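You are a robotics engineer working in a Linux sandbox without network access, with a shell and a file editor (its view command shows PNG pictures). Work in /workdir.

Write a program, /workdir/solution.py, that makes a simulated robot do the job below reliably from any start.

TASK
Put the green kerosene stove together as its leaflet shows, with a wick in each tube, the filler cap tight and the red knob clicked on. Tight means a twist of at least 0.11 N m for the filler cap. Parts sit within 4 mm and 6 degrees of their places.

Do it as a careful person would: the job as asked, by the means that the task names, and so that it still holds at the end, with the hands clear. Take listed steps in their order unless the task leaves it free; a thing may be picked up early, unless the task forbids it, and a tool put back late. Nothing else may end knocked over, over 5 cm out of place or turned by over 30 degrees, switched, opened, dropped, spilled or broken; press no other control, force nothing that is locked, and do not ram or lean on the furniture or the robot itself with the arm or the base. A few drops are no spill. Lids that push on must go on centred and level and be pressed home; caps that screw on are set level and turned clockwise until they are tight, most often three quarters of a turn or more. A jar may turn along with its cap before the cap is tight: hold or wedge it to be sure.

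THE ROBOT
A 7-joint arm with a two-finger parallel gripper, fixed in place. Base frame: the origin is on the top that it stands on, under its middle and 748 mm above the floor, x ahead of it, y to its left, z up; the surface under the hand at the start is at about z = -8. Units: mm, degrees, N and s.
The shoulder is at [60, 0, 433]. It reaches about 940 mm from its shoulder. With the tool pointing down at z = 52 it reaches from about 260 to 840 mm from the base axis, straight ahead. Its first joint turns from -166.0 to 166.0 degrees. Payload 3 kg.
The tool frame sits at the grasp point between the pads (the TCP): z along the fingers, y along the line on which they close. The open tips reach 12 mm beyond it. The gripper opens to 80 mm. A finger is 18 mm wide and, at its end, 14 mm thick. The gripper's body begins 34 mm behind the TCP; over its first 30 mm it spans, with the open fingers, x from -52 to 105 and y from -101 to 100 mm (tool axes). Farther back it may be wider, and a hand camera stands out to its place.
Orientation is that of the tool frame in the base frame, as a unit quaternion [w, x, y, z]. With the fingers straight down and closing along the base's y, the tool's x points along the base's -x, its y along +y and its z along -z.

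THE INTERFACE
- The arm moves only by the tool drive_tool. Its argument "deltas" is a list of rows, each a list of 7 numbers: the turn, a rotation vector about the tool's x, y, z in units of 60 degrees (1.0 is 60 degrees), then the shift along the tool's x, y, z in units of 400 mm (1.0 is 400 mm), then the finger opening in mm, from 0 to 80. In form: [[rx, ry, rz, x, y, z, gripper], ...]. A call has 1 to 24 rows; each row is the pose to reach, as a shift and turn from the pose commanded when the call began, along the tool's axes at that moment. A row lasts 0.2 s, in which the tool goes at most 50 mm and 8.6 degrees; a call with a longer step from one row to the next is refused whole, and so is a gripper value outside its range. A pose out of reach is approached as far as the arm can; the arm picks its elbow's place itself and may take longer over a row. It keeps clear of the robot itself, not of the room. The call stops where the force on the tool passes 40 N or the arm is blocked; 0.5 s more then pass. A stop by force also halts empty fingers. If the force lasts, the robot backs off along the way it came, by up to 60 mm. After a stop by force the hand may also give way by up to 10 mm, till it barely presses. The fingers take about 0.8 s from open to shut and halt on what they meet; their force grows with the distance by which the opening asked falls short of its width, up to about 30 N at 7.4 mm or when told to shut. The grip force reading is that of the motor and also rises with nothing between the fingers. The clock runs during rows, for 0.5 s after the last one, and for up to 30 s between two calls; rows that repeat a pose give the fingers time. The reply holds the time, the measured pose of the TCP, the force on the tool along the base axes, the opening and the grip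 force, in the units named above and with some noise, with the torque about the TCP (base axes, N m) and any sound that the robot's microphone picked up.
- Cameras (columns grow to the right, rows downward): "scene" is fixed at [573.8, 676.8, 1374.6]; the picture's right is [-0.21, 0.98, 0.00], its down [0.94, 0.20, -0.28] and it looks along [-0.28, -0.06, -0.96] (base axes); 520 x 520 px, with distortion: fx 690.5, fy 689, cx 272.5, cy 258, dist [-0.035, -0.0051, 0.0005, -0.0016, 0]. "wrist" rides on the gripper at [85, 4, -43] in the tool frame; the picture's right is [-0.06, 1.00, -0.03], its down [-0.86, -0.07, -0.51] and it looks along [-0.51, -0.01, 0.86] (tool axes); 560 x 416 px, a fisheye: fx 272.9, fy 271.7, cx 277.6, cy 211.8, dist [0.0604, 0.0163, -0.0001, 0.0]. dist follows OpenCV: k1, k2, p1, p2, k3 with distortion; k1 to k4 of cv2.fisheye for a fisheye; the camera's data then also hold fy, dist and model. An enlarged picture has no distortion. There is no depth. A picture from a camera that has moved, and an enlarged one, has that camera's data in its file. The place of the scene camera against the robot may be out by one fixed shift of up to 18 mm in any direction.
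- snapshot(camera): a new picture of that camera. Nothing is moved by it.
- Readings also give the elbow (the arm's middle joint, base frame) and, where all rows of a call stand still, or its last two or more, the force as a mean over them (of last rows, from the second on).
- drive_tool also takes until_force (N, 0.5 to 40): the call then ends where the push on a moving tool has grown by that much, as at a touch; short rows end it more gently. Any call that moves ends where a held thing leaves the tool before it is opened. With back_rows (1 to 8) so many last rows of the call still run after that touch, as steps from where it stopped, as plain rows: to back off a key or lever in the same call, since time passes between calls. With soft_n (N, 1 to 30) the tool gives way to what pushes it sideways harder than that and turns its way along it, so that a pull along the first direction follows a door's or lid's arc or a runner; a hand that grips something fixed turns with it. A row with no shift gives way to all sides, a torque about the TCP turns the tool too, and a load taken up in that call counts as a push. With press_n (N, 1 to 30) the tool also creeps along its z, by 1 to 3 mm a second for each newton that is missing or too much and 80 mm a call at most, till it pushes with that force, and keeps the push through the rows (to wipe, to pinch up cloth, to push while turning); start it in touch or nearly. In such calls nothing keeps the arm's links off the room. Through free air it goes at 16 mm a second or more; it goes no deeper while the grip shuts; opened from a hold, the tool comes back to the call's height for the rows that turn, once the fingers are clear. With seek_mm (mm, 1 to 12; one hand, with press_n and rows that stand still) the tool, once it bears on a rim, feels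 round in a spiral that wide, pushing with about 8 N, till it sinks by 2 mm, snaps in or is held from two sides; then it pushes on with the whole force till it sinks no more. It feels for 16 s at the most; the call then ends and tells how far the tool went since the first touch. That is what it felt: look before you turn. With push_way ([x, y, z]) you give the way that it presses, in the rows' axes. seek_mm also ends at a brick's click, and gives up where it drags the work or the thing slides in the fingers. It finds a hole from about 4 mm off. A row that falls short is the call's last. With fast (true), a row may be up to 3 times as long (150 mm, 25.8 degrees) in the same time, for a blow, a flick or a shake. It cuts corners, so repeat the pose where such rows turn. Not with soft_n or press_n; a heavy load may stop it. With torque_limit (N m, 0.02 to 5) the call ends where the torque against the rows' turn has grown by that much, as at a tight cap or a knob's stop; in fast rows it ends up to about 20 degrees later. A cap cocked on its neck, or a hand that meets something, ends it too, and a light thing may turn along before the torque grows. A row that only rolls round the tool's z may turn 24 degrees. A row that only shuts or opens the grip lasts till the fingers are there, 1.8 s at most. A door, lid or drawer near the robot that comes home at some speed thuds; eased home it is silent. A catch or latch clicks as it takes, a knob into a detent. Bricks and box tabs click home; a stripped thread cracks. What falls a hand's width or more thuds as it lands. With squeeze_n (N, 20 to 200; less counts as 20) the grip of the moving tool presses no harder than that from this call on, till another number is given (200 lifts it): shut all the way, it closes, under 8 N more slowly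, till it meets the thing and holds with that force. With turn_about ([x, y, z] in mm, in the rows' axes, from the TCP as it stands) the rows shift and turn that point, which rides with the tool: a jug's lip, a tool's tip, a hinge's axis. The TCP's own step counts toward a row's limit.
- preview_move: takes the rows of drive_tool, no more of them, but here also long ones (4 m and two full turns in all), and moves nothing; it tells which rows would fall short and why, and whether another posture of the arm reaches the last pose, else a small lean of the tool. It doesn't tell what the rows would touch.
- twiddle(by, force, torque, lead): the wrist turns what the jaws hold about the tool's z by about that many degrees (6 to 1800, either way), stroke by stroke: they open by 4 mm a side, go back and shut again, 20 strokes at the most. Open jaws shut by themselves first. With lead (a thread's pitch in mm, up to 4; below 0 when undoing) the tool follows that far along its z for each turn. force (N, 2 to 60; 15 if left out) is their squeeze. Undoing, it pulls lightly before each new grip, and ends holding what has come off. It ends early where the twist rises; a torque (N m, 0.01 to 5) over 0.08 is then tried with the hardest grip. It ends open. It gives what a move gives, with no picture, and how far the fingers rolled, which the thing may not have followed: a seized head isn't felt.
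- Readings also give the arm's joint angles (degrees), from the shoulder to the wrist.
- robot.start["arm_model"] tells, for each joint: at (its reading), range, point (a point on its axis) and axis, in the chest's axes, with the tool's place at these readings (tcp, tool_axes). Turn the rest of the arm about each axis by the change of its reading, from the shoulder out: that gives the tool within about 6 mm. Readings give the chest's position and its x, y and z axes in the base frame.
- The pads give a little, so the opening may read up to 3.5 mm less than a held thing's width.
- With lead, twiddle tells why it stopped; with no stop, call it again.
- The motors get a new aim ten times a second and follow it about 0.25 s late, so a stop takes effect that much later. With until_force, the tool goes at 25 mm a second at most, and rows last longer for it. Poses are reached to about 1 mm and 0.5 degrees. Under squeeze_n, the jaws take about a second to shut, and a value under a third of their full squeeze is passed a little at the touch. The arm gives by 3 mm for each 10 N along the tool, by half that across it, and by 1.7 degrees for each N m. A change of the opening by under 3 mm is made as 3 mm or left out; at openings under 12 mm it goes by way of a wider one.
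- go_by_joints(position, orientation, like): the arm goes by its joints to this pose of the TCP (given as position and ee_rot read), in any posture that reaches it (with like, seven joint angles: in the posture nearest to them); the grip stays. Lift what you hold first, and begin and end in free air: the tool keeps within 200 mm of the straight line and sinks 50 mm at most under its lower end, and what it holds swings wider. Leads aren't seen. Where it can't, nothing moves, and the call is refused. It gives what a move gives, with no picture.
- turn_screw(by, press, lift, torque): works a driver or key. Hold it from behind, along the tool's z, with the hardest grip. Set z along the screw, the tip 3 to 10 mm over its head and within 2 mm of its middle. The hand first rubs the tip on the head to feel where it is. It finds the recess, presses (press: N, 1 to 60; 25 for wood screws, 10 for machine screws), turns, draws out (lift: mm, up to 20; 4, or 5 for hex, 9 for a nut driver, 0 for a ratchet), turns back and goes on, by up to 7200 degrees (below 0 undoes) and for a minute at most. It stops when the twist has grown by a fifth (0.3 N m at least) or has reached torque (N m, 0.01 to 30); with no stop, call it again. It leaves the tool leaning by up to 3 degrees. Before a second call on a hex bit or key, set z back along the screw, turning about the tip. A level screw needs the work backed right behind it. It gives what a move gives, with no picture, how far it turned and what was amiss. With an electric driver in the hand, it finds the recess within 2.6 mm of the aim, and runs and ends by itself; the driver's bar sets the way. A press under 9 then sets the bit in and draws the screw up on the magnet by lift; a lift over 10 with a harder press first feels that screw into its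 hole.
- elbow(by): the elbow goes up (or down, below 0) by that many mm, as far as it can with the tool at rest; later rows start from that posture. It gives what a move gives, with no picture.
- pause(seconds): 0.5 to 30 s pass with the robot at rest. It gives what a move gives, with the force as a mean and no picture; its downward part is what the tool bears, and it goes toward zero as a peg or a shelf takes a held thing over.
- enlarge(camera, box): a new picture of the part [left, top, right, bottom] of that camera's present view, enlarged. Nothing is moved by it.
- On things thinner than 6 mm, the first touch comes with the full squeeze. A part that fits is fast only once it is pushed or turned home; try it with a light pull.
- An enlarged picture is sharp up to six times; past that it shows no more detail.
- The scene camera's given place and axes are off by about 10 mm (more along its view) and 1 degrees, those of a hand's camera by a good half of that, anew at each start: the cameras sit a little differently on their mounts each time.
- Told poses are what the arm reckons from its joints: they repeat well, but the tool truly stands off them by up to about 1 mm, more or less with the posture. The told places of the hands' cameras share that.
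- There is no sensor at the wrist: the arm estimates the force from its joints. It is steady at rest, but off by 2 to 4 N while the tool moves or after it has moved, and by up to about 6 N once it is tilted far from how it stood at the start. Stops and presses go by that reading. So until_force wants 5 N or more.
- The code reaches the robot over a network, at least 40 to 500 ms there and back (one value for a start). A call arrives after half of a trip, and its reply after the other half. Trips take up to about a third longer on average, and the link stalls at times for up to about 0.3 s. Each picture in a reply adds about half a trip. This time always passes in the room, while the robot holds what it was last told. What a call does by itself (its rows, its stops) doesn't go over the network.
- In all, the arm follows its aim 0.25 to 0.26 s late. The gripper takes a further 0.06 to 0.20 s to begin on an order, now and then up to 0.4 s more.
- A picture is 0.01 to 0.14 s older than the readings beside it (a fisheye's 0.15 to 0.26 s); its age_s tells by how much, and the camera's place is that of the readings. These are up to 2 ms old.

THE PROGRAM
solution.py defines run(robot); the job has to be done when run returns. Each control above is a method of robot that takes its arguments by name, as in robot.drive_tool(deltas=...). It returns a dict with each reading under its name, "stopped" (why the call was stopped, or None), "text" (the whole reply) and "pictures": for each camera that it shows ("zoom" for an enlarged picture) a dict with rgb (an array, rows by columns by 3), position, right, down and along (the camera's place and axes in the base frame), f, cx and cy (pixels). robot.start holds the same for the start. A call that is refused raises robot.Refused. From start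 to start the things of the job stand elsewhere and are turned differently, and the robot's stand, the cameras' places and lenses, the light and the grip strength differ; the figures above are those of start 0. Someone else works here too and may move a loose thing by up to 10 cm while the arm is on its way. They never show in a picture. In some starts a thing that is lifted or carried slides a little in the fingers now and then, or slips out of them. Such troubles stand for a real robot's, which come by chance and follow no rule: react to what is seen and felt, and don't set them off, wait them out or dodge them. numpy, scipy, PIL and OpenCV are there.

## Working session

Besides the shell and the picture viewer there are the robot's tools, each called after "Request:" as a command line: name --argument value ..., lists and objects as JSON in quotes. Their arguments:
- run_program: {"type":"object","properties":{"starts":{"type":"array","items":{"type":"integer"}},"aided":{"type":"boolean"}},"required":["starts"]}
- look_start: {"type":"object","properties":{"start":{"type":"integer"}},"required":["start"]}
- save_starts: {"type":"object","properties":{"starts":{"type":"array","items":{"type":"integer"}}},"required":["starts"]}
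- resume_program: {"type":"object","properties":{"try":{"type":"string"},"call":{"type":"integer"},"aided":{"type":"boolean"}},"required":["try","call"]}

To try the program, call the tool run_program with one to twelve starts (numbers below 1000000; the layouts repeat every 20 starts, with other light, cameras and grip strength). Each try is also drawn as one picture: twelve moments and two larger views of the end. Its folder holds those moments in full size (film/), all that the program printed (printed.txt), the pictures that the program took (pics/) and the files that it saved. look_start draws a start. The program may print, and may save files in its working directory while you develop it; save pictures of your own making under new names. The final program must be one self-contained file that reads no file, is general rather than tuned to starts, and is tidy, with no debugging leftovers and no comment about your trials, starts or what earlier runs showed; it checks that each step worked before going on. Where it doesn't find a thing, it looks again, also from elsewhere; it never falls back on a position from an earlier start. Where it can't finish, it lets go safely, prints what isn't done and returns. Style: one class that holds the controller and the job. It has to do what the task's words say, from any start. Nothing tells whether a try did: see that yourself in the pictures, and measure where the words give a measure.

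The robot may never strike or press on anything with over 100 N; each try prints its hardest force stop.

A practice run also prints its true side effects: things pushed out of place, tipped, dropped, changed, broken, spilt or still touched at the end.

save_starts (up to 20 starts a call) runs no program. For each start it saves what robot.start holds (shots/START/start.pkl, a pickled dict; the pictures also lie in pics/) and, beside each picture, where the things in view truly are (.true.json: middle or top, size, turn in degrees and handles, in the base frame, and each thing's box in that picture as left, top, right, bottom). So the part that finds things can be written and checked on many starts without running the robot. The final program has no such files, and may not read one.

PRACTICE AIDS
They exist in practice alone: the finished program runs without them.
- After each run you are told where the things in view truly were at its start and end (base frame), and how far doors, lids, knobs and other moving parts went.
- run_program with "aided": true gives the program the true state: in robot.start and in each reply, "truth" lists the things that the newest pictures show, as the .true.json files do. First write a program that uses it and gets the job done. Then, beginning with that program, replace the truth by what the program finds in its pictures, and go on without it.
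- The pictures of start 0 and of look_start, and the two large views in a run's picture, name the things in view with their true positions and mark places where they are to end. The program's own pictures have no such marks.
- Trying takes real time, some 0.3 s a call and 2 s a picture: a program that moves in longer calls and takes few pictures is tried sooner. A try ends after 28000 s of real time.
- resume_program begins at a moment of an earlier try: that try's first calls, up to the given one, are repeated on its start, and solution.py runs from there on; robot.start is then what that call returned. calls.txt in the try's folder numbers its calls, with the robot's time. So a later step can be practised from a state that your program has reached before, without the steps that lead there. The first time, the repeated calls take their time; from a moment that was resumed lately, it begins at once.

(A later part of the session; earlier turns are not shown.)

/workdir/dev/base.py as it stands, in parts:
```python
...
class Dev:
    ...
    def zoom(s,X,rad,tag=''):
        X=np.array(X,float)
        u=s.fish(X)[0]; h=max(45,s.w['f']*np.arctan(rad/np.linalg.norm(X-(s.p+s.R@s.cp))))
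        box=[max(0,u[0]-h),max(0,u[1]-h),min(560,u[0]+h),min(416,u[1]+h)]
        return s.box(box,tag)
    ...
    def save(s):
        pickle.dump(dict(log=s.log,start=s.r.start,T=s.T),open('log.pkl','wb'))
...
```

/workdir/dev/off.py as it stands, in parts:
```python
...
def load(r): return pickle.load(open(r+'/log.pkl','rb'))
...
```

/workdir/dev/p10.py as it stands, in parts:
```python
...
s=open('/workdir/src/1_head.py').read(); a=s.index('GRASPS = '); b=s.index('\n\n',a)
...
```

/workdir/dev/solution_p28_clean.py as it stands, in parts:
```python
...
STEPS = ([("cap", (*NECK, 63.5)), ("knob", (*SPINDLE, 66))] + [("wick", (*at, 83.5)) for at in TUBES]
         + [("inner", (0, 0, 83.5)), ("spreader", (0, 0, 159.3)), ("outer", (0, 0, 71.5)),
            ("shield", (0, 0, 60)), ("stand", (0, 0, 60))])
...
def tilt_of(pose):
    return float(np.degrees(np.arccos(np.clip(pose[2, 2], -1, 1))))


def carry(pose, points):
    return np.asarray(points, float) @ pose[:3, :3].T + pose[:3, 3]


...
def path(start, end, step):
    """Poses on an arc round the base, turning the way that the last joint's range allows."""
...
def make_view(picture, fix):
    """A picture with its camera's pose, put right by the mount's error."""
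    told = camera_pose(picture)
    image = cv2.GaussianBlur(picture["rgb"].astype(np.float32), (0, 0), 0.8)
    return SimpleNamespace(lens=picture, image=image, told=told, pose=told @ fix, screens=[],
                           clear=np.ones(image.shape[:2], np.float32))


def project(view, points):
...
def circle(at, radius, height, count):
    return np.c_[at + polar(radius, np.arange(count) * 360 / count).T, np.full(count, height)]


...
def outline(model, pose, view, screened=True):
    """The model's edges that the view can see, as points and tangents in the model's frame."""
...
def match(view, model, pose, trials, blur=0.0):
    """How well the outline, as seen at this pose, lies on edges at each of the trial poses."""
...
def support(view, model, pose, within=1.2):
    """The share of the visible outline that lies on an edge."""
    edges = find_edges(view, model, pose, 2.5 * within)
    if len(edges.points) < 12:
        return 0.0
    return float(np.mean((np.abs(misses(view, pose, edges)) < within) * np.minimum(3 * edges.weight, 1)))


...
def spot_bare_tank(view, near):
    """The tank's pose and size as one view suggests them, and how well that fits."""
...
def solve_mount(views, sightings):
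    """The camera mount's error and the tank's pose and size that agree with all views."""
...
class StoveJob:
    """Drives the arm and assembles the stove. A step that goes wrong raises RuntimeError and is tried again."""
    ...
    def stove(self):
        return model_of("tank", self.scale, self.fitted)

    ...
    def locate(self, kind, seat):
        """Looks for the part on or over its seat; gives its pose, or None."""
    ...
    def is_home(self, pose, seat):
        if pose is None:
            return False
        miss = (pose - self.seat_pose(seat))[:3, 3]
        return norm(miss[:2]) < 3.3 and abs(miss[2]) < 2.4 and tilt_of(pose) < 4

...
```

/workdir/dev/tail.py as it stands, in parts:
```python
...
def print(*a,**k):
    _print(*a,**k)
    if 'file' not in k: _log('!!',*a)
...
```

```bash
cd /workdir; cat > dev/seq.py <<'E'
import sys,glob,re,os
d=sys.argv[1]; a,b=float(sys.argv[2]),float(sys.argv[3])
pics=sorted(glob.glob(d+'/pics/*.png'))
pics=[os.path.basename(p)[:-4] for p in pics if not os.path.basename(p).startswith('000')]
k=0; out=[]
for l in open(d+'/calls.txt'):
    m=re.match(r'(\d+) ([\d.]+) s (\w+)',l)
    if not m: continue
    n,t,c=m.groups(); tag={'drive_tool':'d','go_by_joints':'J','preview_move':'p','twiddle':'T','pause':'P'}.get(c,c)
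    if c in('snapshot','enlarge'):
        tag='[%s:%s@%d]'%(n,pics[k].replace('_zoom','z').replace('_wrist','w') if k<len(pics) else '?',float(t)); k+=1
    if a<=float(t)<=b: out.append(tag)
print(''.join(out), k, len(pics))
E
cat > dev/mont.py <<'E'
import sys,glob
from PIL import Image,ImageDraw
d=sys.argv[1]; cols=int(sys.argv[2]); S=1500//cols; ns=sys.argv[3:]
W=Image.new('RGB',(S*cols,S*((len(ns)-1)//cols+1)))
for i,n in enumerate(ns):
    f=glob.glob(d+'/film/%s*.png'%n[1:])[0] if n[0]=='f' else glob.glob(d+'/pics/%03d_*.png'%int(n))[0]
    im=Image.open(f).convert('RGB'); k=S/max(im.size); im=im.resize((int(im.width*k),int(im.height*k)),Image.LANCZOS)
    ImageDraw.Draw(im).text((3,3),n,fill=(255,0,255)); W.paste(im,(i%cols*S,i//cols*S))
W.save('v/a.png')
E
python dev/seq.py runs/039_start201 1050 1600; echo; python dev/seq.py runs/039_start200 450 1100; echo;  python dev/seq.py runs/039_start209 450 1100
```

```text
dJ[450:507z@1055]d[452:510z@1057]J[454:512z@1062]J[456:514z@1064]J[458:517z@1090]d[460:520z@1093]J[462:522z@1098]J[464:524z@1100]J[466:526z@1125]J[468:528z@1129]dJ[471:531z@1134]J[473:533z@1136]J[475:536z@1163]J[477:538z@1166]dJ[480:541z@1171]J[482:543z@1173]J[484:545w@1199]d[486:547z@1224]d[488:550z@1227]ddddd[494:556z@1238]d[496:558z@1241]dJ[499:561w@1247]J[501:563w@1250]J[503:565w@1252]J[505:567w@1255]J[507:569w@1257]J[509:571w@1259]J[511:573w@1261]J[513:575w@1264]J[515:577w@1266]J[517:579w@1268]J[519:581w@1270]J[521:583w@1273]d[523:586w@1275]d[525:589w@1278]d[527:592w@1280]dd[530:596z@1300]Jd[533:599z@1316]dJ[536:602z@1327]d[538:605z@1329]J[540:607z@1334]J[542:609z@1336]J[544:611z@1362]d[546:615z@1365]J[548:617z@1369]J[550:619z@1371]J[552:621z@1396]J[554:623z@1400]dJ[557:626z@1405]J[559:628z@1407]J[561:630z@1434]J[563:633z@1437]dJ[566:636z@1441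]J[568:638z@1444]J[570:640w@1471]d[572:642z@1487]d[574:644z@1491]ddddd[580:650z@1502]d[582:652z@1504]dJ[585:655w@1510]dd[588:659w@1520]d[590:661w@1523]dddd[595:666w@1535]dd[598:669w@1542]ddddd[604:675z@1552]dd 192 192

TddTdddd[157:198z@477]dJ[160:201w@484]dd[163:205z@496]d[165:207w@503]ddddd[171:213w@519]dd[174:217w@525]dddddd[181:224z@537]ddddddd[189:233z@556]dJ[192:236w@564]dd[195:239z@580]d[197:242w@585]dddd[202:247w@597]dd[205:250w@601]ddddd[211:257z@614]dJ[214:260w@620]dd[217:263z@636]d[219:265w@641]dddd[224:271w@654]dd[227:274w@659]ddddd[233:280z@671]dJ[236:283w@678]dd[239:287z@692]d[241:289z@697]dddd[246:294w@711]dd[249:297w@715]ddddd[255:304z@728]dJ[258:307w@735]dd[261:310z@749]d[263:312z@754]ddddd[269:319z@771]d[271:321z@774]dJ[274:324w@781]J[276:326w@784]J[278:328w@787]J[280:330w@790]J[282:332w@793]J[284:334w@797]J[286:336w@800]J[288:338w@803]J[290:340w@806]J[292:342w@809]J[294:345w@812]J[296:347w@815]d[298:350w@818]d[300:353w@822]d[302:356w@826]dd[305:359z@847]d[307:362z@860]dd[310:365z@875]dJd[314:369z@892]d[316:371z@901]d[318:374z@911]dd[321:377z@924]dJ[324:380w@935]dd[327:383z@950]d[329:385w@955]dddd[334:391w@967]dd[337:394w@971]dddd[342:399z@982]dJ[345:402w@989]dd[348:405z@1002]d[350:407w@1007]dddd[355:413w@1021]dd[358:416w@1025]ddddd[364:422z@1038]dJ[367:425w@1045]dd[370:428z@1056]d[372:430w@1061]dddd[377:436w@1074]dd[380:439w@1079]dddd[385:444z@1090]dJ[388:447w@1096] 139 139

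J[165:202w@450]dd[168:205z@462]d[170:207w@467]ddddd[176:214w@481]dd[179:217w@486]ddddddd[187:226z@498]ddddddddd[197:236z@518]dJ[200:240w@524]dd[203:243z@538]d[205:245w@543]ddddd[211:252z@558]d[213:254z@560]dJ[216:257w@567]J[218:259w@569]J[220:261w@572]J[222:263w@574]J[224:265w@577]J[226:267w@579]J[228:269w@582]J[230:272w@584]J[232:274w@587]J[234:276w@589]J[236:278w@592]J[238:280w@594]J[240:282w@597]J[242:284w@599]d[244:287w@602]dd[247:291z@623]d[249:293z@635]dd[252:296z@650]d[254:299z@658]d[256:301z@666]d[258:303z@674]d[260:305z@686]dJ[263:309w@697]dd[266:312z@711]d[268:314w@715]dddd[273:319w@726]dd[276:322w@729]dddddddd[285:332z@743]dJ[288:335w@748]dd[291:338z@761]d[293:340w@766]dddd[298:346w@777]dd[301:349w@781]dddd[306:354z@791]dJ[309:357w@797]dd[312:360z@809]d[314:363w@814]dddd[319:368w@825]dd[322:371w@829]ddddd[328:377z@840]dJ[331:380w@846]dd[334:384z@858]d[336:386w@863]dddd[341:391w@873]dd[344:394w@876]dddd[349:399z@886]dJ[352:402w@892]dd[355:406z@903]d[357:408w@907]dddd[362:413w@918]dd[365:416w@922]dddd[370:421z@931]dJ[373:424w@937]d[375:427z@958]d[377:429z@961]ddd[381:433w@968]ddddddJ[389:441z@996]d[391:444z@999]dJ[394:447z@1005]J[396:449z@1007]dd[399:453z@1041]d[401:455w@1046]dddd[406:460w@1057]dd[409:463w@1061]ddddd[415:469z@1071]dJ[418:472w@1077]dd[421:475z@1086]d[423:477w@1090]ddd 146 146
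```

```bash
cd /workdir; python dev/seq.py runs/039_start201 880 1060; python dev/mont.py runs/039_start201 5 547 550 556 558 642 644 650 652 655 659; cp v/a.png v/b.png; python dev/mont.py runs/039_start200 5 307 310 312 319 371; cp v/a.png v/c.png;  python dev/mont.py runs/039_start209 5 240 243 245 252 299; python -c "
from PIL import Image
W=Image.new('RGB',(1500,1200))
W.paste(Image.open('v/b.png'),(0,0));W.paste(Image.open('v/c.png'),(0,600));W.paste(Image.open('v/a.png'),(0,900));W.save('v/a.png')"
```

```text
d[376:427w@882]dddd[381:432z@889]dJ[384:435w@894]d[386:438z@922]d[388:440z@926]dddd[393:445w@937]dd[396:448w@944]ddddddd[404:456z@955]ddd[408:460z@961]d[410:462z@968]dJ[413:466w@975]J[415:468w@978]J[417:470w@980]J[419:472w@982]J[421:474w@985]J[423:476w@987]J[425:478w@989]J[427:480w@991]J[429:482w@994]J[431:484w@996]J[433:486w@998]J[435:488w@1000]d[437:491w@1003]d[439:494w@1005]d[441:497w@1008]dd[444:501z@1028]Jd[447:504z@1044]dJ[450:507z@1055]d[452:510z@1057] 192 192
```

View /workdir/v/a.png

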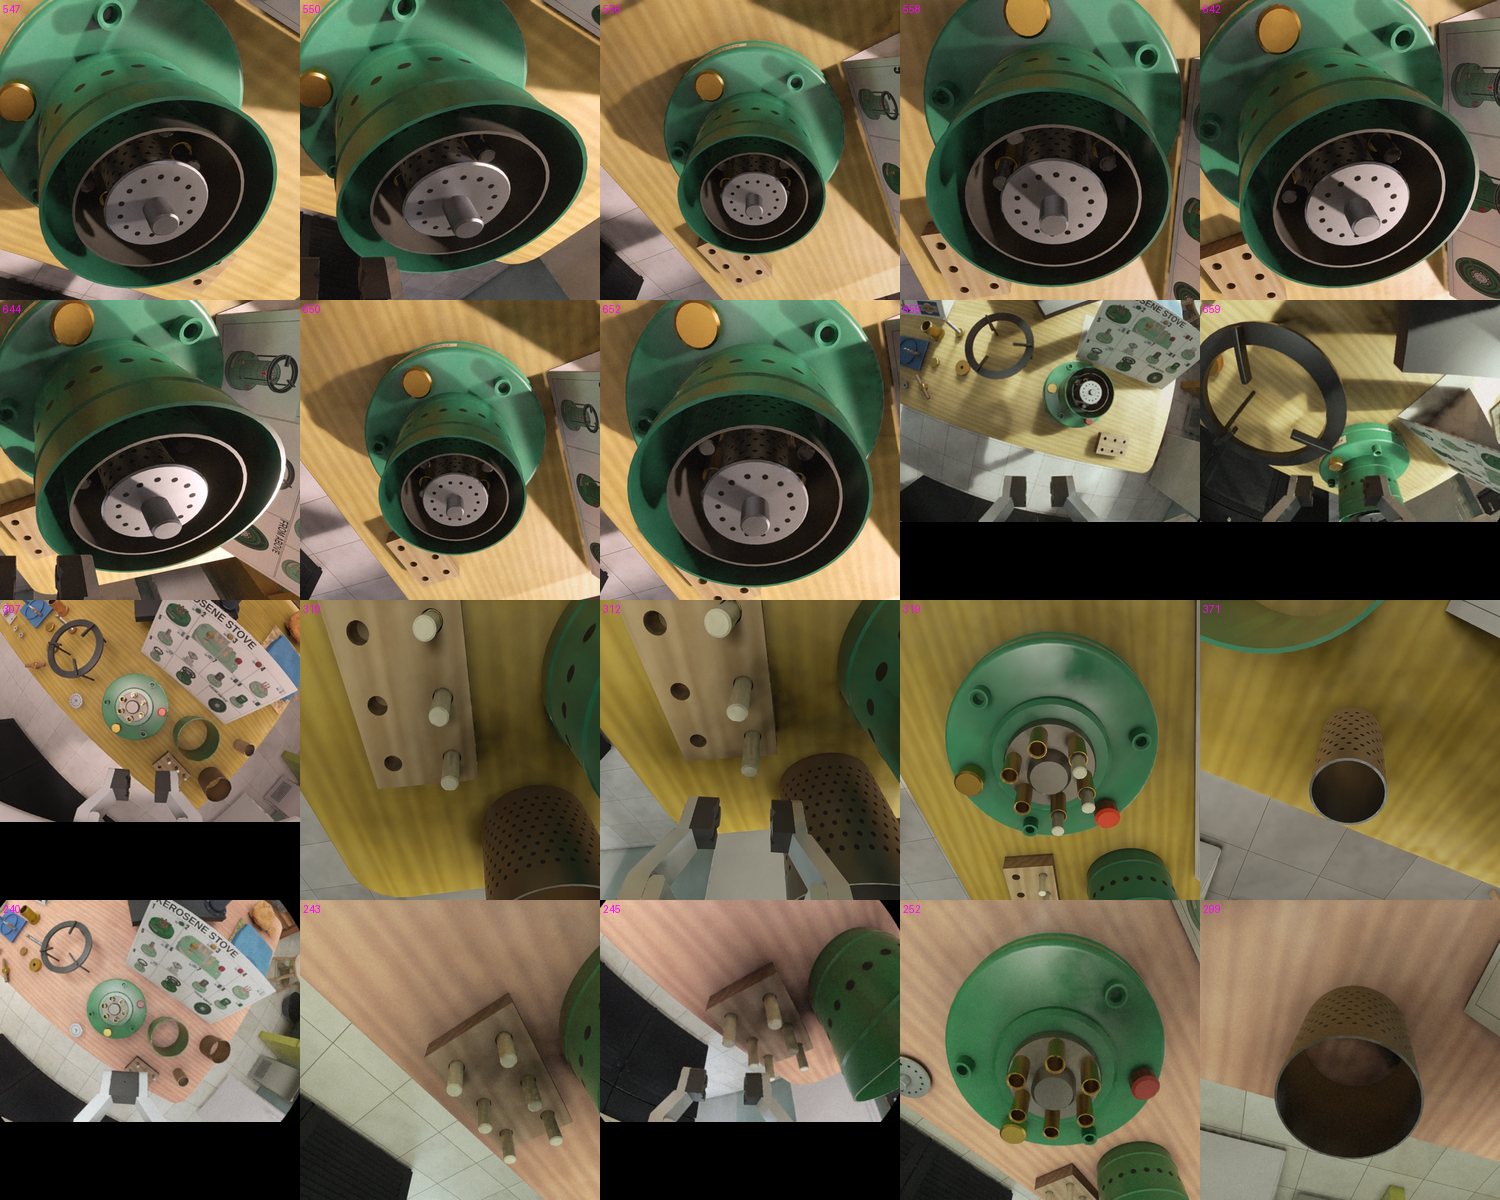

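```bash
cd /workdir; sed -n 302,625p solution.py
```

```text
# ---------------------------------------------------------------- pictures

def camera_pose(picture):
    pose = frame(picture["position"])
    axes = np.array([picture["right"], picture["down"], picture["along"]]).T
    pose[:3, :3] = Rotation.from_matrix(axes).as_matrix()
    return pose


def make_view(picture, fix):
    """A picture with its camera's pose, put right by the mount's error."""
    told = camera_pose(picture)
    image = cv2.GaussianBlur(picture["rgb"].astype(np.float32), (0, 0), 0.8)
    return SimpleNamespace(lens=picture, image=image, told=told, pose=told @ fix, screens=[],
                           clear=np.ones(image.shape[:2], np.float32))


def project(view, points):
    lens = view.lens
    local = (np.asarray(points, float) - view.pose[:3, 3]) @ view.pose[:3, :3]
    if lens.get("model") == "fisheye":
        off = np.maximum(norm(local[..., :2], axis=-1, keepdims=True), 1e-9)
        angle = np.arctan2(off, local[..., 2:])
        flat = local[..., :2] / off * angle * np.polyval(np.r_[lens["dist"][::-1], 1], angle ** 2)
    else:
        flat = local[..., :2] / np.maximum(local[..., 2:], 1e-3)
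    return flat * [lens["f"], lens.get("fy", lens["f"])] + [lens["cx"], lens["cy"]]


def blank_hand(view, tool, opening):
    """Marks the parts of the view that the hand covers or the fisheye leaves dark."""
    body = [((0, y, -42), (24, 10, 10)) for y in range(-90, 91, 20)]
    for middle, half in finger_boxes(opening) + body:
        pixels = np.clip(project(view, carry(tool, box_points(middle, half, 12))), -9999, 9999)
        cv2.fillConvexPoly(view.clear, cv2.convexHull(np.int32(pixels.round())), 0)
    if view.lens.get("model") == "fisheye":
        middle = int(view.lens["cx"]), int(view.lens["cy"])
        view.clear *= cv2.circle(np.zeros_like(view.clear), middle, int(1.05 * view.lens["f"]), 1, -1)


def sample(image, pixels):
    """The image's values at an array of pixels; zero outside the image."""
    grid = np.clip(pixels, -9, 9999).reshape(1, -1, 2).astype(np.float32)
    values = [cv2.remap(image, grid[:, k:k + 30000], None, cv2.INTER_LINEAR) for k in range(0, grid.shape[1], 30000)]
    return np.hstack(values).reshape(pixels.shape[:-1] + image.shape[2:])


def slopes(image):
    """The colour gradient's structure tensor (xx, xy, yy) at each pixel."""
    gx, gy = cv2.Sobel(image, -1, 1, 0) / 8, cv2.Sobel(image, -1, 0, 1) / 8
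    return np.dstack([(gx * gx).sum(2), (gx * gy).sum(2), (gy * gy).sum(2)])


def edginess(tensor, nx, ny):
    """From 0 to 1: how clearly the colour changes along this normal and not across it."""
    xx, xy, yy = tensor[..., 0], tensor[..., 1], tensor[..., 2]
    along = np.maximum(xx * (nx * nx) + xy * (2 * nx * ny) + yy * (ny * ny), 0)
    excess = np.maximum(np.sqrt(along) - 1.5 * np.sqrt(np.maximum(xx + yy - along, 0)), 0)
    return excess / (excess + 2)


def colour_at(view, pose, height, radius):
    """The logarithm of the median colour of a disc about the pose's axis."""
    disc = [np.r_[polar(radius * np.sqrt(k / 40), 137.5 * k), height] for k in range(40)]
    return np.log(np.median(sample(view.image, project(view, carry(pose, disc))), axis=0) + 1)


def brassiness(view, pose, height):
    red, _, blue = colour_at(view, pose, height, 3.5)
    return red - blue


# ---------------------------------------------------------------- outlines

def model_of(shape, scale, fitted=()):
    """A shape at its size, with the upper edges of the parts fitted to it, given as (kind, seat)."""
    covers = [drum(d.radius, d.low + seat[2], d.high + seat[2], set(d.edges) & set("tT"), d.at + seat[:2], d.bore)
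              for kind, seat in fitted for d in SHAPES[kind]]
    bare = [d for d in SHAPES[shape] if not any(norm(c.at - d.at) < 1 and not c.bore and c.radius > d.radius
                                                and c.low < d.high < c.high for c in covers)]
    return SimpleNamespace(shape=shape, drums=bare + covers, lines=BARS if shape == "stand" else [], scale=scale)


def circle(at, radius, height, count):
    return np.c_[at + polar(radius, np.arange(count) * 360 / count).T, np.full(count, height)]


def hull_of(model, pose):
    """Points on the model's rims and bars."""
    points = [circle(d.at, radius, height, int(radius) + 6) for d in model.drums
              for radius in {d.radius, d.bore or d.radius} for height in (d.low, d.high)]
    return carry(pose, model.scale * np.vstack(points + [np.linspace(*line, 8) for line in model.lines]))


def ball_of(model, pose):
    """The middle and the radius of a ball around the model."""
    hull = hull_of(model, np.eye(4))
    middle = np.r_[0, 0, hull[:, 2].max() / 2]
    return carry(pose, middle), norm(hull - middle, axis=1).max()


def hidden(view, points, model, pose):
    """Which points lie behind the model; a point inside one of its cylinders isn't hidden by that one."""
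    points = carry(inv(pose), points) / model.scale
    ray = carry(inv(pose), view.pose[:3, 3]) / model.scale - points
    flat = np.maximum((ray[:, :2] ** 2).sum(1), 1e-9)
    rise = np.where(np.abs(ray[:, 2]) < 1e-6, 1e-6, ray[:, 2])
    out = np.zeros(len(points), bool)
    for d in model.drums:
        off = points[:, :2] - d.at
        middle = -(off * ray[:, :2]).sum(1) / flat
        outer, inner = [np.sqrt(np.maximum(middle ** 2 - ((off ** 2).sum(1) - radius ** 2) / flat, 0))
                        for radius in (d.radius - 0.05, d.bore * 1.002)]
        levels = np.sort([(d.low - points[:, 2]) / rise, (d.high - points[:, 2]) / rise], axis=0)
        for near, far in [(-outer, -inner), (inner, outer)] if d.bore else [(-outer, outer)]:
            enter, leave = np.maximum(middle + near, levels[0]), np.minimum(middle + far, levels[1])
            out |= (leave > enter + 1e-6) & (enter > -1e-6)
    return out


def outline(model, pose, view, screened=True):
    """The model's edges that the view can see, as points and tangents in the model's frame."""
    eye = carry(inv(pose), view.pose[:3, 3]) / model.scale
    points, tangents, lines = [], [], list(model.lines)
    for d in model.drums:
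        count = int(np.clip(2.5 * d.radius, 24, 96))
        for edge, (radius, height) in zip("tfTF", product((d.radius, d.bore), (d.high, d.low))):
            if edge in d.edges:
                points.append(circle(d.at, radius, height, count))
                tangents.append(carry(spin(90), circle(0, 1, 0, count)))
        away = norm(eye[:2] - d.at)
        if "s" in d.edges and away > 1.3 * d.radius:
            for side in (-1, 1):
                at = d.at + polar(d.radius, bearing(eye[:2] - d.at) + side * np.degrees(np.arccos(d.radius / away)))
                lines.append((np.r_[at, d.low], np.r_[at, d.high]))
    for start, end in lines:
        count = int(np.clip(norm(np.cross(end - start, unit(eye - start))) / 1.5, 2, 24))
        points.append(start + np.outer((np.arange(count) + 0.5) / count, end - start))
        tangents.append(np.tile(unit(end - start), (count, 1)))
    points, tangents = model.scale * np.vstack(points), np.vstack(tangents)
    placed = carry(pose, points)
    seen = (sample(view.clear, project(view, placed)) > 0.99) | (not screened)
    for screen in view.screens * screened + [(model, pose)]:
        seen &= ~hidden(view, placed, *screen)
    return points[seen], tangents[seen]


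def normals(view, points, tangents):
    pixels = project(view, points)
    along = unit(project(view, points + 0.05 * tangents) - pixels)
    return pixels, np.stack([along[..., 1], -along[..., 0]], axis=-1)


def match(view, model, pose, trials, blur=0.0):
    """How well the outline, as seen at this pose, lies on edges at each of the trial poses."""
    points, tangents = outline(model, pose, view)
    if len(points) < 12:
        return np.zeros(len(trials))
    tensor = slopes(cv2.GaussianBlur(view.image, (0, 0), blur) * np.sqrt(1 + blur) if blur else view.image)
    scores = []
    for batch in np.array_split(np.array(trials), len(trials) // 1000 + 1):
        turns = batch[:, :3, :3].transpose(0, 2, 1)
        pixels, normal = normals(view, points @ turns + batch[:, None, :3, 3], tangents @ turns)
        scores.append(edginess(sample(tensor, pixels), normal[..., 0], normal[..., 1]).mean(1))
    return np.concatenate(scores)


def shows(view, model, pose, least=0.42):
    """Whether the view has clear edges along the model's outline at this pose."""
    return match(view, model, pose, [pose])[0] > least


def find_edges(view, model, pose, reach):
    """Pairs each point of the outline with the nearest clear edge within reach (pixels)."""
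    points, tangents = outline(model, pose, view)
    if not len(points):
        return SimpleNamespace(points=points, pixels=np.zeros((0, 2)), normal=np.zeros((0, 2)), weight=np.zeros(0))
    pixels, normal = normals(view, carry(pose, points), tangents @ pose[:3, :3].T)
    steps = np.arange(-reach - 1, reach + 1.1, 0.5)
    across = pixels[:, None] + normal[:, None] * steps[:, None]
    along = (normal[:, ::-1] * [-1, 1])[:, None]
    profile = sum(sample(view.image, across + k * along) for k in (-1.5, 0, 1.5)) / 3
    slope = norm(profile[:, 2:] - profile[:, :-2], axis=2)
    before, here, after, steps = slope[:, :-2], slope[:, 1:-1], slope[:, 2:], steps[2:-2]
    merit = ((here >= before) & (here > after)) * here / (here + 6) * np.exp(-(steps / reach) ** 2)
    best = np.arange(len(points)), merit.argmax(1)
    bend = np.minimum(before[best] - 2 * here[best] + after[best], -1e-6)
    shift = steps[best[1]] + np.clip(0.25 * (before[best] - after[best]) / bend, -0.5, 0.5)
    weight = (merit[best] > 0) * np.clip((here[best] - 1) / 4, 0, 1)
    return SimpleNamespace(points=points, pixels=pixels + normal * shift[:, None], normal=normal, weight=weight)


def misses(view, pose, edges):
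    return ((project(view, carry(pose, edges.points)) - edges.pixels) * edges.normal).sum(1)


def soft_misses(view, pose, edges):
    miss = misses(view, pose, edges)
    return edges.weight * np.sign(miss) * np.sqrt(np.log1p((miss / 0.7) ** 2))


def support(view, model, pose, within=1.2):
    """The share of the visible outline that lies on an edge."""
    edges = find_edges(view, model, pose, 2.5 * within)
    if len(edges.points) < 12:
        return 0.0
    return float(np.mean((np.abs(misses(view, pose, edges)) < within) * np.minimum(3 * edges.weight, 1)))


def refine(views, model, pose, give, pivot=None, reaches=(4, 2.5, 2)):
    """Fits the pose to the edges; give is how far it may shift along and turn about the pivot's axes."""
    pivot = pose if pivot is None else pivot
    change = np.zeros(6)

    def moved(x):
        return pivot @ frame((x * give)[:3], (x * give)[3:]) @ inv(pivot) @ pose

    for reach in reaches:
        found = [(view, find_edges(view, model, moved(change), reach)) for view in views]
        change = least_squares(lambda x: np.concatenate([soft_misses(v, moved(x), e) for v, e in found] + [x]),
                               change, max_nfev=15).x
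    return moved(change)


def refit(view, model, pose, trials, give, pivot=None):
    """Like refine, with the support; the best of the trial poses is taken instead where it fits clearly better."""
    scores = match(view, model, pose, trials, 1.5) - [apart(trial, pose) / 1000 for trial in trials]
    near, far = [refine([view], model, start, give, pivot, (6, 4, 2.5, 2)) for start in (pose, trials[scores.argmax()])]
    near, far = (near, support(view, model, near)), (far, support(view, model, far))
    return far if far[1] > near[1] + 0.08 else near


# ---------------------------------------------------------------- searching

def ground_grid(low, high, step):
    return np.dstack(np.meshgrid(np.arange(low[0], high[0], step), np.arange(low[1], high[1], step)))


def shifted(image, by):
    return cv2.warpAffine(image, np.array([[1, 0, -by[0]], [0, 1, -by[1]]], float), image.shape[1::-1])


def rim_map(views, grid, rims):
    """For each place of the grid, how well the views show level circles (radius, height) about it."""
    step = grid[0, 1, 0] - grid[0, 0, 0]
    total, count = np.zeros((2,) + grid.shape[:2], np.float32)
    for view in views:
        for radius, height in rims:
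            level = np.dstack([grid, np.full(grid.shape[:2], height)])
            rows, cols = np.nonzero(sample(view.clear, project(view, level[::8, ::8])))
            if not len(rows):
                continue
            part = np.s_[max(8 * rows.min() - 8, 0):8 * rows.max() + 9, max(8 * cols.min() - 8, 0):8 * cols.max() + 9]
            pixels = project(view, level[part])
            coarse = step * view.lens["f"] / abs(view.pose[2, 3] - height)
            image = cv2.GaussianBlur(view.image, (0, 0), 0.5 * coarse) if coarse > 1.5 else view.image
            seen = cv2.erode(np.float32(sample(view.clear, pixels) > 0.99), np.ones((3, 3)))
            tensor = slopes(sample(image, pixels)) * seen[..., None]
            for angle in np.arange(16) * 180 / 16:
                nx, ny = polar(1, angle).tolist()
                edge = edginess(tensor, nx, ny)
                for side in (-1, 1):
                    total[part] += shifted(edge, polar(side * radius / step, angle))
                    count[part] += shifted(seen, polar(side * radius / step, angle))
    return total / np.maximum(count, 32 * len(rims) * min(len(views), 1.5))


def peaks(score, grid, spacing, most):
    """The best places of a map, as (score, place), no two of them close together."""
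    score, found = score.copy(), []
    for _ in range(most):
        best = np.unravel_index(score.argmax(), score.shape)
        found.append((float(score[best]), grid[best]))
        score[norm(grid - grid[best], axis=2) < spacing] = 0
    return found


def best_pattern(score, grid, patterns):
    """Which pattern of offsets gathers the most from the map, and where: (score, index, place)."""
    step, found = grid[0, 1, 0] - grid[0, 0, 0], []
    for index, offsets in enumerate(patterns):
        total = sum(shifted(score, offset / step) for offset in offsets) / len(offsets)
        found.append((float(total.max()), index, grid[np.unravel_index(total.argmax(), total.shape)]))
    return max(found, key=lambda f: f[0])


def has_colour(view, model, pose):
    """Whether what is at this pose has the colour that tells the part from others, or a wick's foot from its top."""
    if model.shape == "wick":
        return brassiness(view, pose, 8 * model.scale) > brassiness(view, pose, 45 * model.scale) + 0.1
    if model.shape not in ("cap", "knob", "spreader"):
        return True
    radius, height = model.scale * np.array(RIMS[model.shape][0])
    red, green, blue = colour_at(view, pose, height, 0.85 * radius)
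    if model.shape == "cap":
        glaring = green > np.log(240)
        return glaring or 2 * green - red - blue > 0.05
    if model.shape == "knob":
        return red - green > 0.3 and 2 * green - red - blue < -0.05
    return red - blue < 0.4


def stand_up(view, model, foot):
    """The best upright pose of a model with its foot near this place, and how well the view bears it out."""
    pose = frame(foot)
    turns = {"tank": 360, "stand": 120}.get(model.shape, 0)
    if turns:
        pose = refine([view], model, pose, (2, 2, 0, 0, 0, 0), reaches=(5, 3))
        sectors = [[pose @ spin(start + a) for a in range(15)] for start in range(0, turns, 15)]
        pose = pose @ spin(np.argmax([match(view, model, trials[7], trials, 1) for trials in sectors]))
    pose = refine([view], model, pose, (2, 2, 0, 0, 0, 2 * bool(turns)))
    return pose, support(view, model, pose)


def rims_of(model, level):
    return [(radius * model.scale, level + height * model.scale) for radius, height in RIMS[model.shape]]


def spot(view, model, near, span, most=3):
    """The upright things of this shape that a view shows around a place, as (pose, support), best first."""
    rims = rims_of(model, near[2])
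    grid = ground_grid(near[:2] - span - rims[0][0], near[:2] + span + rims[0][0], 0.8)
    found = [stand_up(view, model, np.r_[place, near[2]])
             for _, place in peaks(rim_map([view], grid, rims), grid, 10, most)]
```

```bash
cd /workdir; cat dev/tail.py; cat dev/t_fp.py; cat dev/mk.sh dev/rs.sh dev/ed.py; cat runs/039_start201/pics/558_zoom.json; df -h . | tail -1
```

```text
# ================================================================ development harness
import pickle, traceback, time, sys
np.set_printoptions(precision=1, suppress=True, linewidth=200)
_NM={'cap':'filler cap','knob':'wick knob','spreader':'flame spreader','stand':'pot stand','shield':'heat shield','outer':'outer flame sleeve','inner':'inner flame sleeve','wick':'stove wick','stored wick':'stove wick','tank':'stove tank'}
_L=SimpleNamespace(f=None,pics=[],job=None,n=0,t=0)
def _log(*a):
    print(*a,file=_L.f,flush=True)
def _who(n=3):
    f=sys._getframe(2); out=[]
    while f:
        if isinstance(f.f_locals.get('self'),StoveJob) and f.f_code.co_name not in('drive','assemble','fit','look','move') and f.f_code.co_name[0] not in '<_': out.append(f.f_code.co_name)
        f=f.f_back
    return '<'.join(out[:n])
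class _Proxy:
    def __init__(s,r): s.r=r; s.start=r.start; s.Refused=r.Refused
    def __getattr__(s,name):
        def call(**k):
            _L.n+=1
            r=getattr(s.r,name)(**k)
            if name in('snapshot','enlarge'):
                p=list(r['pictures'].values())[0]; p['idx']=len(_L.pics); p['truth']=r.get('truth'); j=_L.job
                q=dict(p); q['rgb']=cv2.imencode('.png',p['rgb'])[1]
                _L.pics.append(dict(pic=q,who=_who(),fits=[],call=_L.n,state=pickle.dumps({a:b for a,b in vars(j).items() if not callable(b) and a not in('robot','lens','reply','clutter','first_views','ground')}) if j else None,gap=j and j.reply['finger_gap']))
            elif 'position' in r:
                ex=[l[:330] for l in r['text'].split('\n') if not l.startswith(('time','position','ee_rot','contact_f','ft_t','finger_','joint','elbow','chest','mean f','stops so'))]
                ex=[e[:60] if e.startswith('stopped in row') and 'force on the tool' in e else e for e in ex]
                T=frame(); T[:3,:3]=Rotation.from_quat(np.roll(r['ee_rot'],-1)).as_matrix()
                _log('%d t%.0f'%(_L.n,r['time']),_who(),name if name!='drive_tool' else '',np.array(r['position']),'h%.0f'%heading_of(T),'F',np.array(r['contact_force']),'Mz',r['ft_torque'][2],'g',r['finger_gap'],r['finger_force'],'el%.0f,%.0f'%(r['elbow'][2],np.dot(np.array(r['elbow'][:2])-SHOULDER[:2],polar(1,azimuth(np.array(r['position']))+90))),'j%.0f,%.0f,%.0f,%.0f,%.0f,%.0f'%tuple(np.array(r['joint angles'])[[0,1,2,4,5,6]]),*ex,*(['STOP='+str(r['stopped'])[:25]] if name=='twiddle' else []))
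            elif 'every row is in' not in r['text']: _log(_L.n,name,r['text'][:200].replace(chr(10),' '))
            return r
        return call
_support=support
def support(view,model,pose,*a,**k):
    q=_support(view,model,pose,*a,**k); i=view.lens.get('idx')
    if sys._getframe(1).f_code.co_name in('<lambda>','<genexpr>') or i is None: return q
    _L.pics[i]['fits'].append((model,pose,q,list(view.screens)))
    top=max(d.high for d in SHAPES[model.shape]) if model.shape!='stand' else 143
    c=carry(pose,[0,0,top/2*model.scale]); T=[t for t in view.lens.get('truth') or [] if t['name']==_NM.get(model.shape)]
    e=''
    if T:
        t=min(T,key=lambda t:norm(c-t['centre'])); e='err %s tilt %s'%(c-t['centre'],t['tilt'])+(' yaw %.1f'%(wrap(3*(bearing(pose[:,0])-t['yaw']))/3) if model.shape in('tank','stand') else '')
    x=''
    if 'track_load' in _who():
        d=inv(view.tool)@pose@inv(_L.job.load.held); x='slide %s %s'%(d[:3,3],turn_of(d))
    _log('   #%d'%i,_who(2),model.shape,'%.2f'%q,pose[:3,3],'tilt %.1f'%tilt_of(pose),'yaw %.1f'%bearing(pose[:,0]) if model.shape in('tank','stand') else '',e,x)
    return q
_polish=polish
def polish(views,model,pose):
    pose,q=_polish(views,model,pose); top=max(d.high for d in SHAPES[model.shape]) if model.shape!='stand' else 143
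    c=carry(pose,[0,0,top/2*model.scale]); T=[t for v in views for t in v.lens.get('truth') or [] if t['name']==_NM.get(model.shape)]
    t=T and min(T,key=lambda t:norm(c-t['centre']))
    for v in views: _L.pics[v.lens['idx']]['fits'].append((model,pose,q,list(v.screens)))
    _L.pol.append((q,'#%d %s q%.2f %s tilt %.0f'%(views[0].lens['idx'],model.shape,q,c,tilt_of(pose))+(' err %s tilt %s'%(c-t['centre'],t['tilt']) if t else '')))
    return pose,q
_sf=spot_fallen
def spot_fallen(*a):
    _L.pol=[(0,'nothing')]; r=_sf(*a); _log('   FALLEN',a[2],max(_L.pol)[1]); return r
_print=print
def print(*a,**k):
    _print(*a,**k)
    if 'file' not in k: _log('!!',*a)
def _wrapm(name,fmt):
    f=getattr(StoveJob,name)
    def _g(self,*a,**k):
        r=f(self,*a,**k); _log('  >',name,fmt(self,r,*a)); return r
    setattr(StoveJob,name,_g)
_wrapm('plan_grip',lambda j,r,p,*a:'%s cost %.1f strain %.1f turn %.0f tilt %.0f slant %.0f'%(p.kind,r[0],r[4],wrist_turn(r[1]),180-tilt_of(r[1]),180-tilt_of(inv(r[1])@r[3])))
_wrapm('twist',lambda j,r:'%.2f'%r)
_wrapm('plan_strokes',lambda j,r,p:'%s cost %s'%(r,np.array([crowding(downward(p,r[0]-k),38*j.scale,j.nearby(frame(p)),j.table) for k in range(0,r[1]+1,10)])))
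_wrapm('plan_turn',lambda j,r,s,c:'cost %.1f'%crowding(s@spin(r)@inv(j.load.held),j.load.gap+10,j.nearby(s),j.table))
_wrapm('measure_tank',lambda j,r,*a:'%s s %.3f table %.1f'%(r,j.scale,j.table))
def run(robot):
    _L.f=open('dev.txt','w'); t0=time.time()
    try:
        _L.job=StoveJob(_Proxy(robot))
        _main(_L.job)
    except Exception:
        print(traceback.format_exc()[-700:])
    finally:
        pickle.dump(dict(pics=_L.pics,clutter=_L.job.clutter,lens=_L.job.lens),open('log.pkl','wb'))
        _log('real',time.time()-t0,'cpu',time.process_time())
def _main(j): j.assemble()
_bir=StoveJob.best_in_reach
def _b(self,options):
    r=_bir(self,options)
    if sys._getframe(1).f_code.co_name=='set_down': _log('  > set_down %s cost %.1f (best %.1f) turn %.0f tilt %.0f part tilt %.0f'%(self.load.kind,r[0],cheapest(options)[0],wrist_turn(r[1]),180-tilt_of(r[1]),tilt_of(r[1]@self.load.held)),r[2])
    return r
StoveJob.best_in_reach=_b
_wrapm('is_unchanged',lambda j,r,k:'%s %s'%(k,r))
from pv import *
def job(R,i):
    D=load(R); l=D['pics'][i]; v,st=getview(l); j=StoveJob.__new__(StoveJob); j.__dict__.update(vars(st)); j.clutter=D['clutter']; j.lens=D['lens']
    first=next(getview(l)[1] for l in D['pics'] if l['who'].startswith('confirm'))
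    j.ground=np.vstack([PLATE]+[hull_of(p.model,p.pose)[:,:2] for p in first.loose]+[hull_of(j.stove(),j.tank)[:,:2]]); return j,v,D
if __name__=='__main__':
    D=load('runs/036_start314')
    for i,due in zip([i for i,l in enumerate(D['pics']) if l['who'].startswith('set_down')],('cap','knob','knob')):
        j,v,_=job('runs/036_start314',i); j.clutter=j.clutter[norm(j.clutter[:,:2]-(600,263),axis=1)>0]; print(i,[(round(c),p) for c,p in j.free_places(due)[:3]])
    for i in (40,41,42,43):
        j,v,_=job('runs/036_start316',i); h=j.load.held; j.track_load(v); print(i,tilt_of(v.tool@j.load.held),(v.tool@j.load.held)[:3,3],j.track_tank(v),support(v,j.stove(),j.tank)); t=j.plan_turn(j.seat_pose(STEPS[1][1]),17); print(heading_of(j.seated_tool(STEPS[1][1],t)))
#!/bin/sh
# mk.sh [extra.py]: solution.py with the dev harness;  mk.sh final: clean
cd /workdir
if [ "$1" = final ]; then cat src/[0-9]*.py > solution.py; else cat src/[0-9]*.py dev/tail.py $@ > solution.py; fi
python -m pyflakes solution.py 2>/dev/null | grep -v "redefinition" ; python -c "import ast;ast.parse(open('solution.py').read())"; wc -l solution.py
#!/bin/sh
# rs.sh RUNno: events per start
for d in runs/$1*; do echo "== ${d#runs/} $(grep -n 'RESULT\|!!\|INJECT' $d/dev.txt | grep -v injected | cut -c1-70 | sed 's/!! [a-z ]*: /!/; s/[0-9]*:RESULT ok.*/ok/; s/RESULT //; s/INJECT /+/' | tr '\n' '|')"; done
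import re
def sub(f,a,b):
    p='/workdir/src/'+{1:'1_head.py',2:'2_vision.py',3:'3_job.py'}[f]; s=open(p).read()
    assert s.count(a)==1,(s.count(a),a); open(p,'w').write(s.replace(a,b))
def fn(f,name,new):
    """replace a function/method by new text (may hold several defs, or be empty)"""
    p='/workdir/src/'+{1:'1_head.py',2:'2_vision.py',3:'3_job.py'}[f]; s=open(p).read(); import ast
    n=[n for top in ast.parse(s).body for n in ([top]+(top.body if isinstance(top,ast.ClassDef) else [])) if isinstance(n,ast.FunctionDef) and n.name==name]; assert len(n)==1,name
    n=n[0]; L=s.split('\n'); a=min([n.lineno]+[d.lineno for d in n.decorator_list])-1; b=n.end_lineno
    if not new.strip():
        while b<len(L)-1 and not L[b].strip(): b+=1
    L[a:b]=new.strip('\n').split('\n') if new.strip() else []; open(p,'w').write('\n'.join(L))
{"position": [216.9, 409.6, 306.0], "right": [-0.7466, -0.6637, 0.0463], "down": [-0.535, 0.6403, 0.5511], "along": [-0.3954, 0.3866, -0.8332], "f": 575.8, "cx": 327.3, "cy": 350.7, "age_s": 0.208}/dev/vda        252G   22G   61G  26% /
```

```bash
cd /workdir; cat > dev/raw.py <<'E'
import sys,glob,json,pickle,os
sys.path.insert(0,'/workdir/dev')
exec(''.join(open(f).read() for f in sorted(glob.glob('/workdir/src/[0-9]*.py'))))
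from PIL import Image
np.set_printoptions(precision=2,suppress=True,linewidth=200)
def pic(d,n):
    f=glob.glob(d+'/pics/%03d_*.png'%n)[0]; p=json.load(open(f[:-3]+'json')); p['rgb']=np.array(Image.open(f).convert('RGB')); return p
def calib(d,near):
    c='dev/cal_'+os.path.basename(d)+'.pkl'
    if os.path.exists(c): return pickle.load(open(c,'rb'))
    ns=[int(os.path.basename(f)[:3]) for f in sorted(glob.glob(d+'/pics/*zoom.png'))][:6]
    views=[make_view(pic(d,n),np.eye(4)) for n in ns]; s=[spot_bare_tank(v,np.array(near,float)) for v in views]
    r=solve_mount(views,s); pickle.dump(r,open(c,'wb')); return r
def draw(v,model,pose,im=None,col=(255,0,255)):
    im=np.ascontiguousarray(v.lens['rgb'].copy()) if im is None else im
    for p in project(v,carry(pose,outline(model,pose,v)[0])): cv2.circle(im,tuple(np.int32(p*16+.5)),16,col,-1,cv2.LINE_AA,4)
    return im
E
cat > dev/t_l.py <<'E'
from raw import *
d='runs/039_start201'; fix,tank,scale,stray=calib(d,(161,479)); print(tank[:3,3],scale,stray)
j=StoveJob.__new__(StoveJob); j.tank,j.scale,j.fix,j.fitted,j.loose=tank,scale,fix,STEPS[:11],[]
ims=[]
_r=refit
import raw
def rf(*a,**k):
    r=_r(*a,**k); v,model,seat=a[:3]; print('  q',r[1],'match',match(v,model,r[0],[r[0]]),(r[0]-seat)[:3,3],tilt_of(r[0]),'tank',support(v,j.stove(),j.tank),j.tank[:3,3]); ims.append(draw(v,model,r[0])); return r
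raw.refit=rf
for n in (456,460,462,558,652):
    v=make_view(pic(d,n),fix); v.screens=[(j.stove(),j.tank)]; j.inspect=lambda *a:v
    p=j.locate(*STEPS[11]); print(n,j.is_home(p,STEPS[11][1]))
Image.fromarray(np.vstack([np.hstack(ims[:3]),np.hstack(ims[3:]+[ims[0]*0])])).resize((1500,1000)).save('v/a.png')
E
python dev/t_l.py
```

```text
[161.37 479.34  -2.07] 1.0180221475715152 0.4185461334260373
  q 0.5390177369117737 match [0.56] [ 1.22 -0.81  0.73] 0.7743457877212612 tank 0.7129549980163574 [161.03 479.39  -2.07]
456 False
  q 0.7830502390861511 match [0.72] [ 2.23  0.05 -0.88] 1.1636042955729096 tank 0.745780348777771 [161.15 479.63  -2.07]
460 True
  q 0.54490727186203 match [0.57] [ 1.29 -1.08  0.77] 0.8879905065826108 tank 0.6842532157897949 [160.93 479.28  -2.07]
462 False
  q 0.5238112807273865 match [0.55] [ 1.32 -0.79  0.83] 0.8203943227661176 tank 0.6994689106941223 [160.8  479.58  -2.07]
558 False
  q 0.908336877822876 match [0.77] [1.57 0.   0.08] 0.06800958600358634 tank 0.6809811592102051 [161.27 479.52  -2.07]
652 True
```

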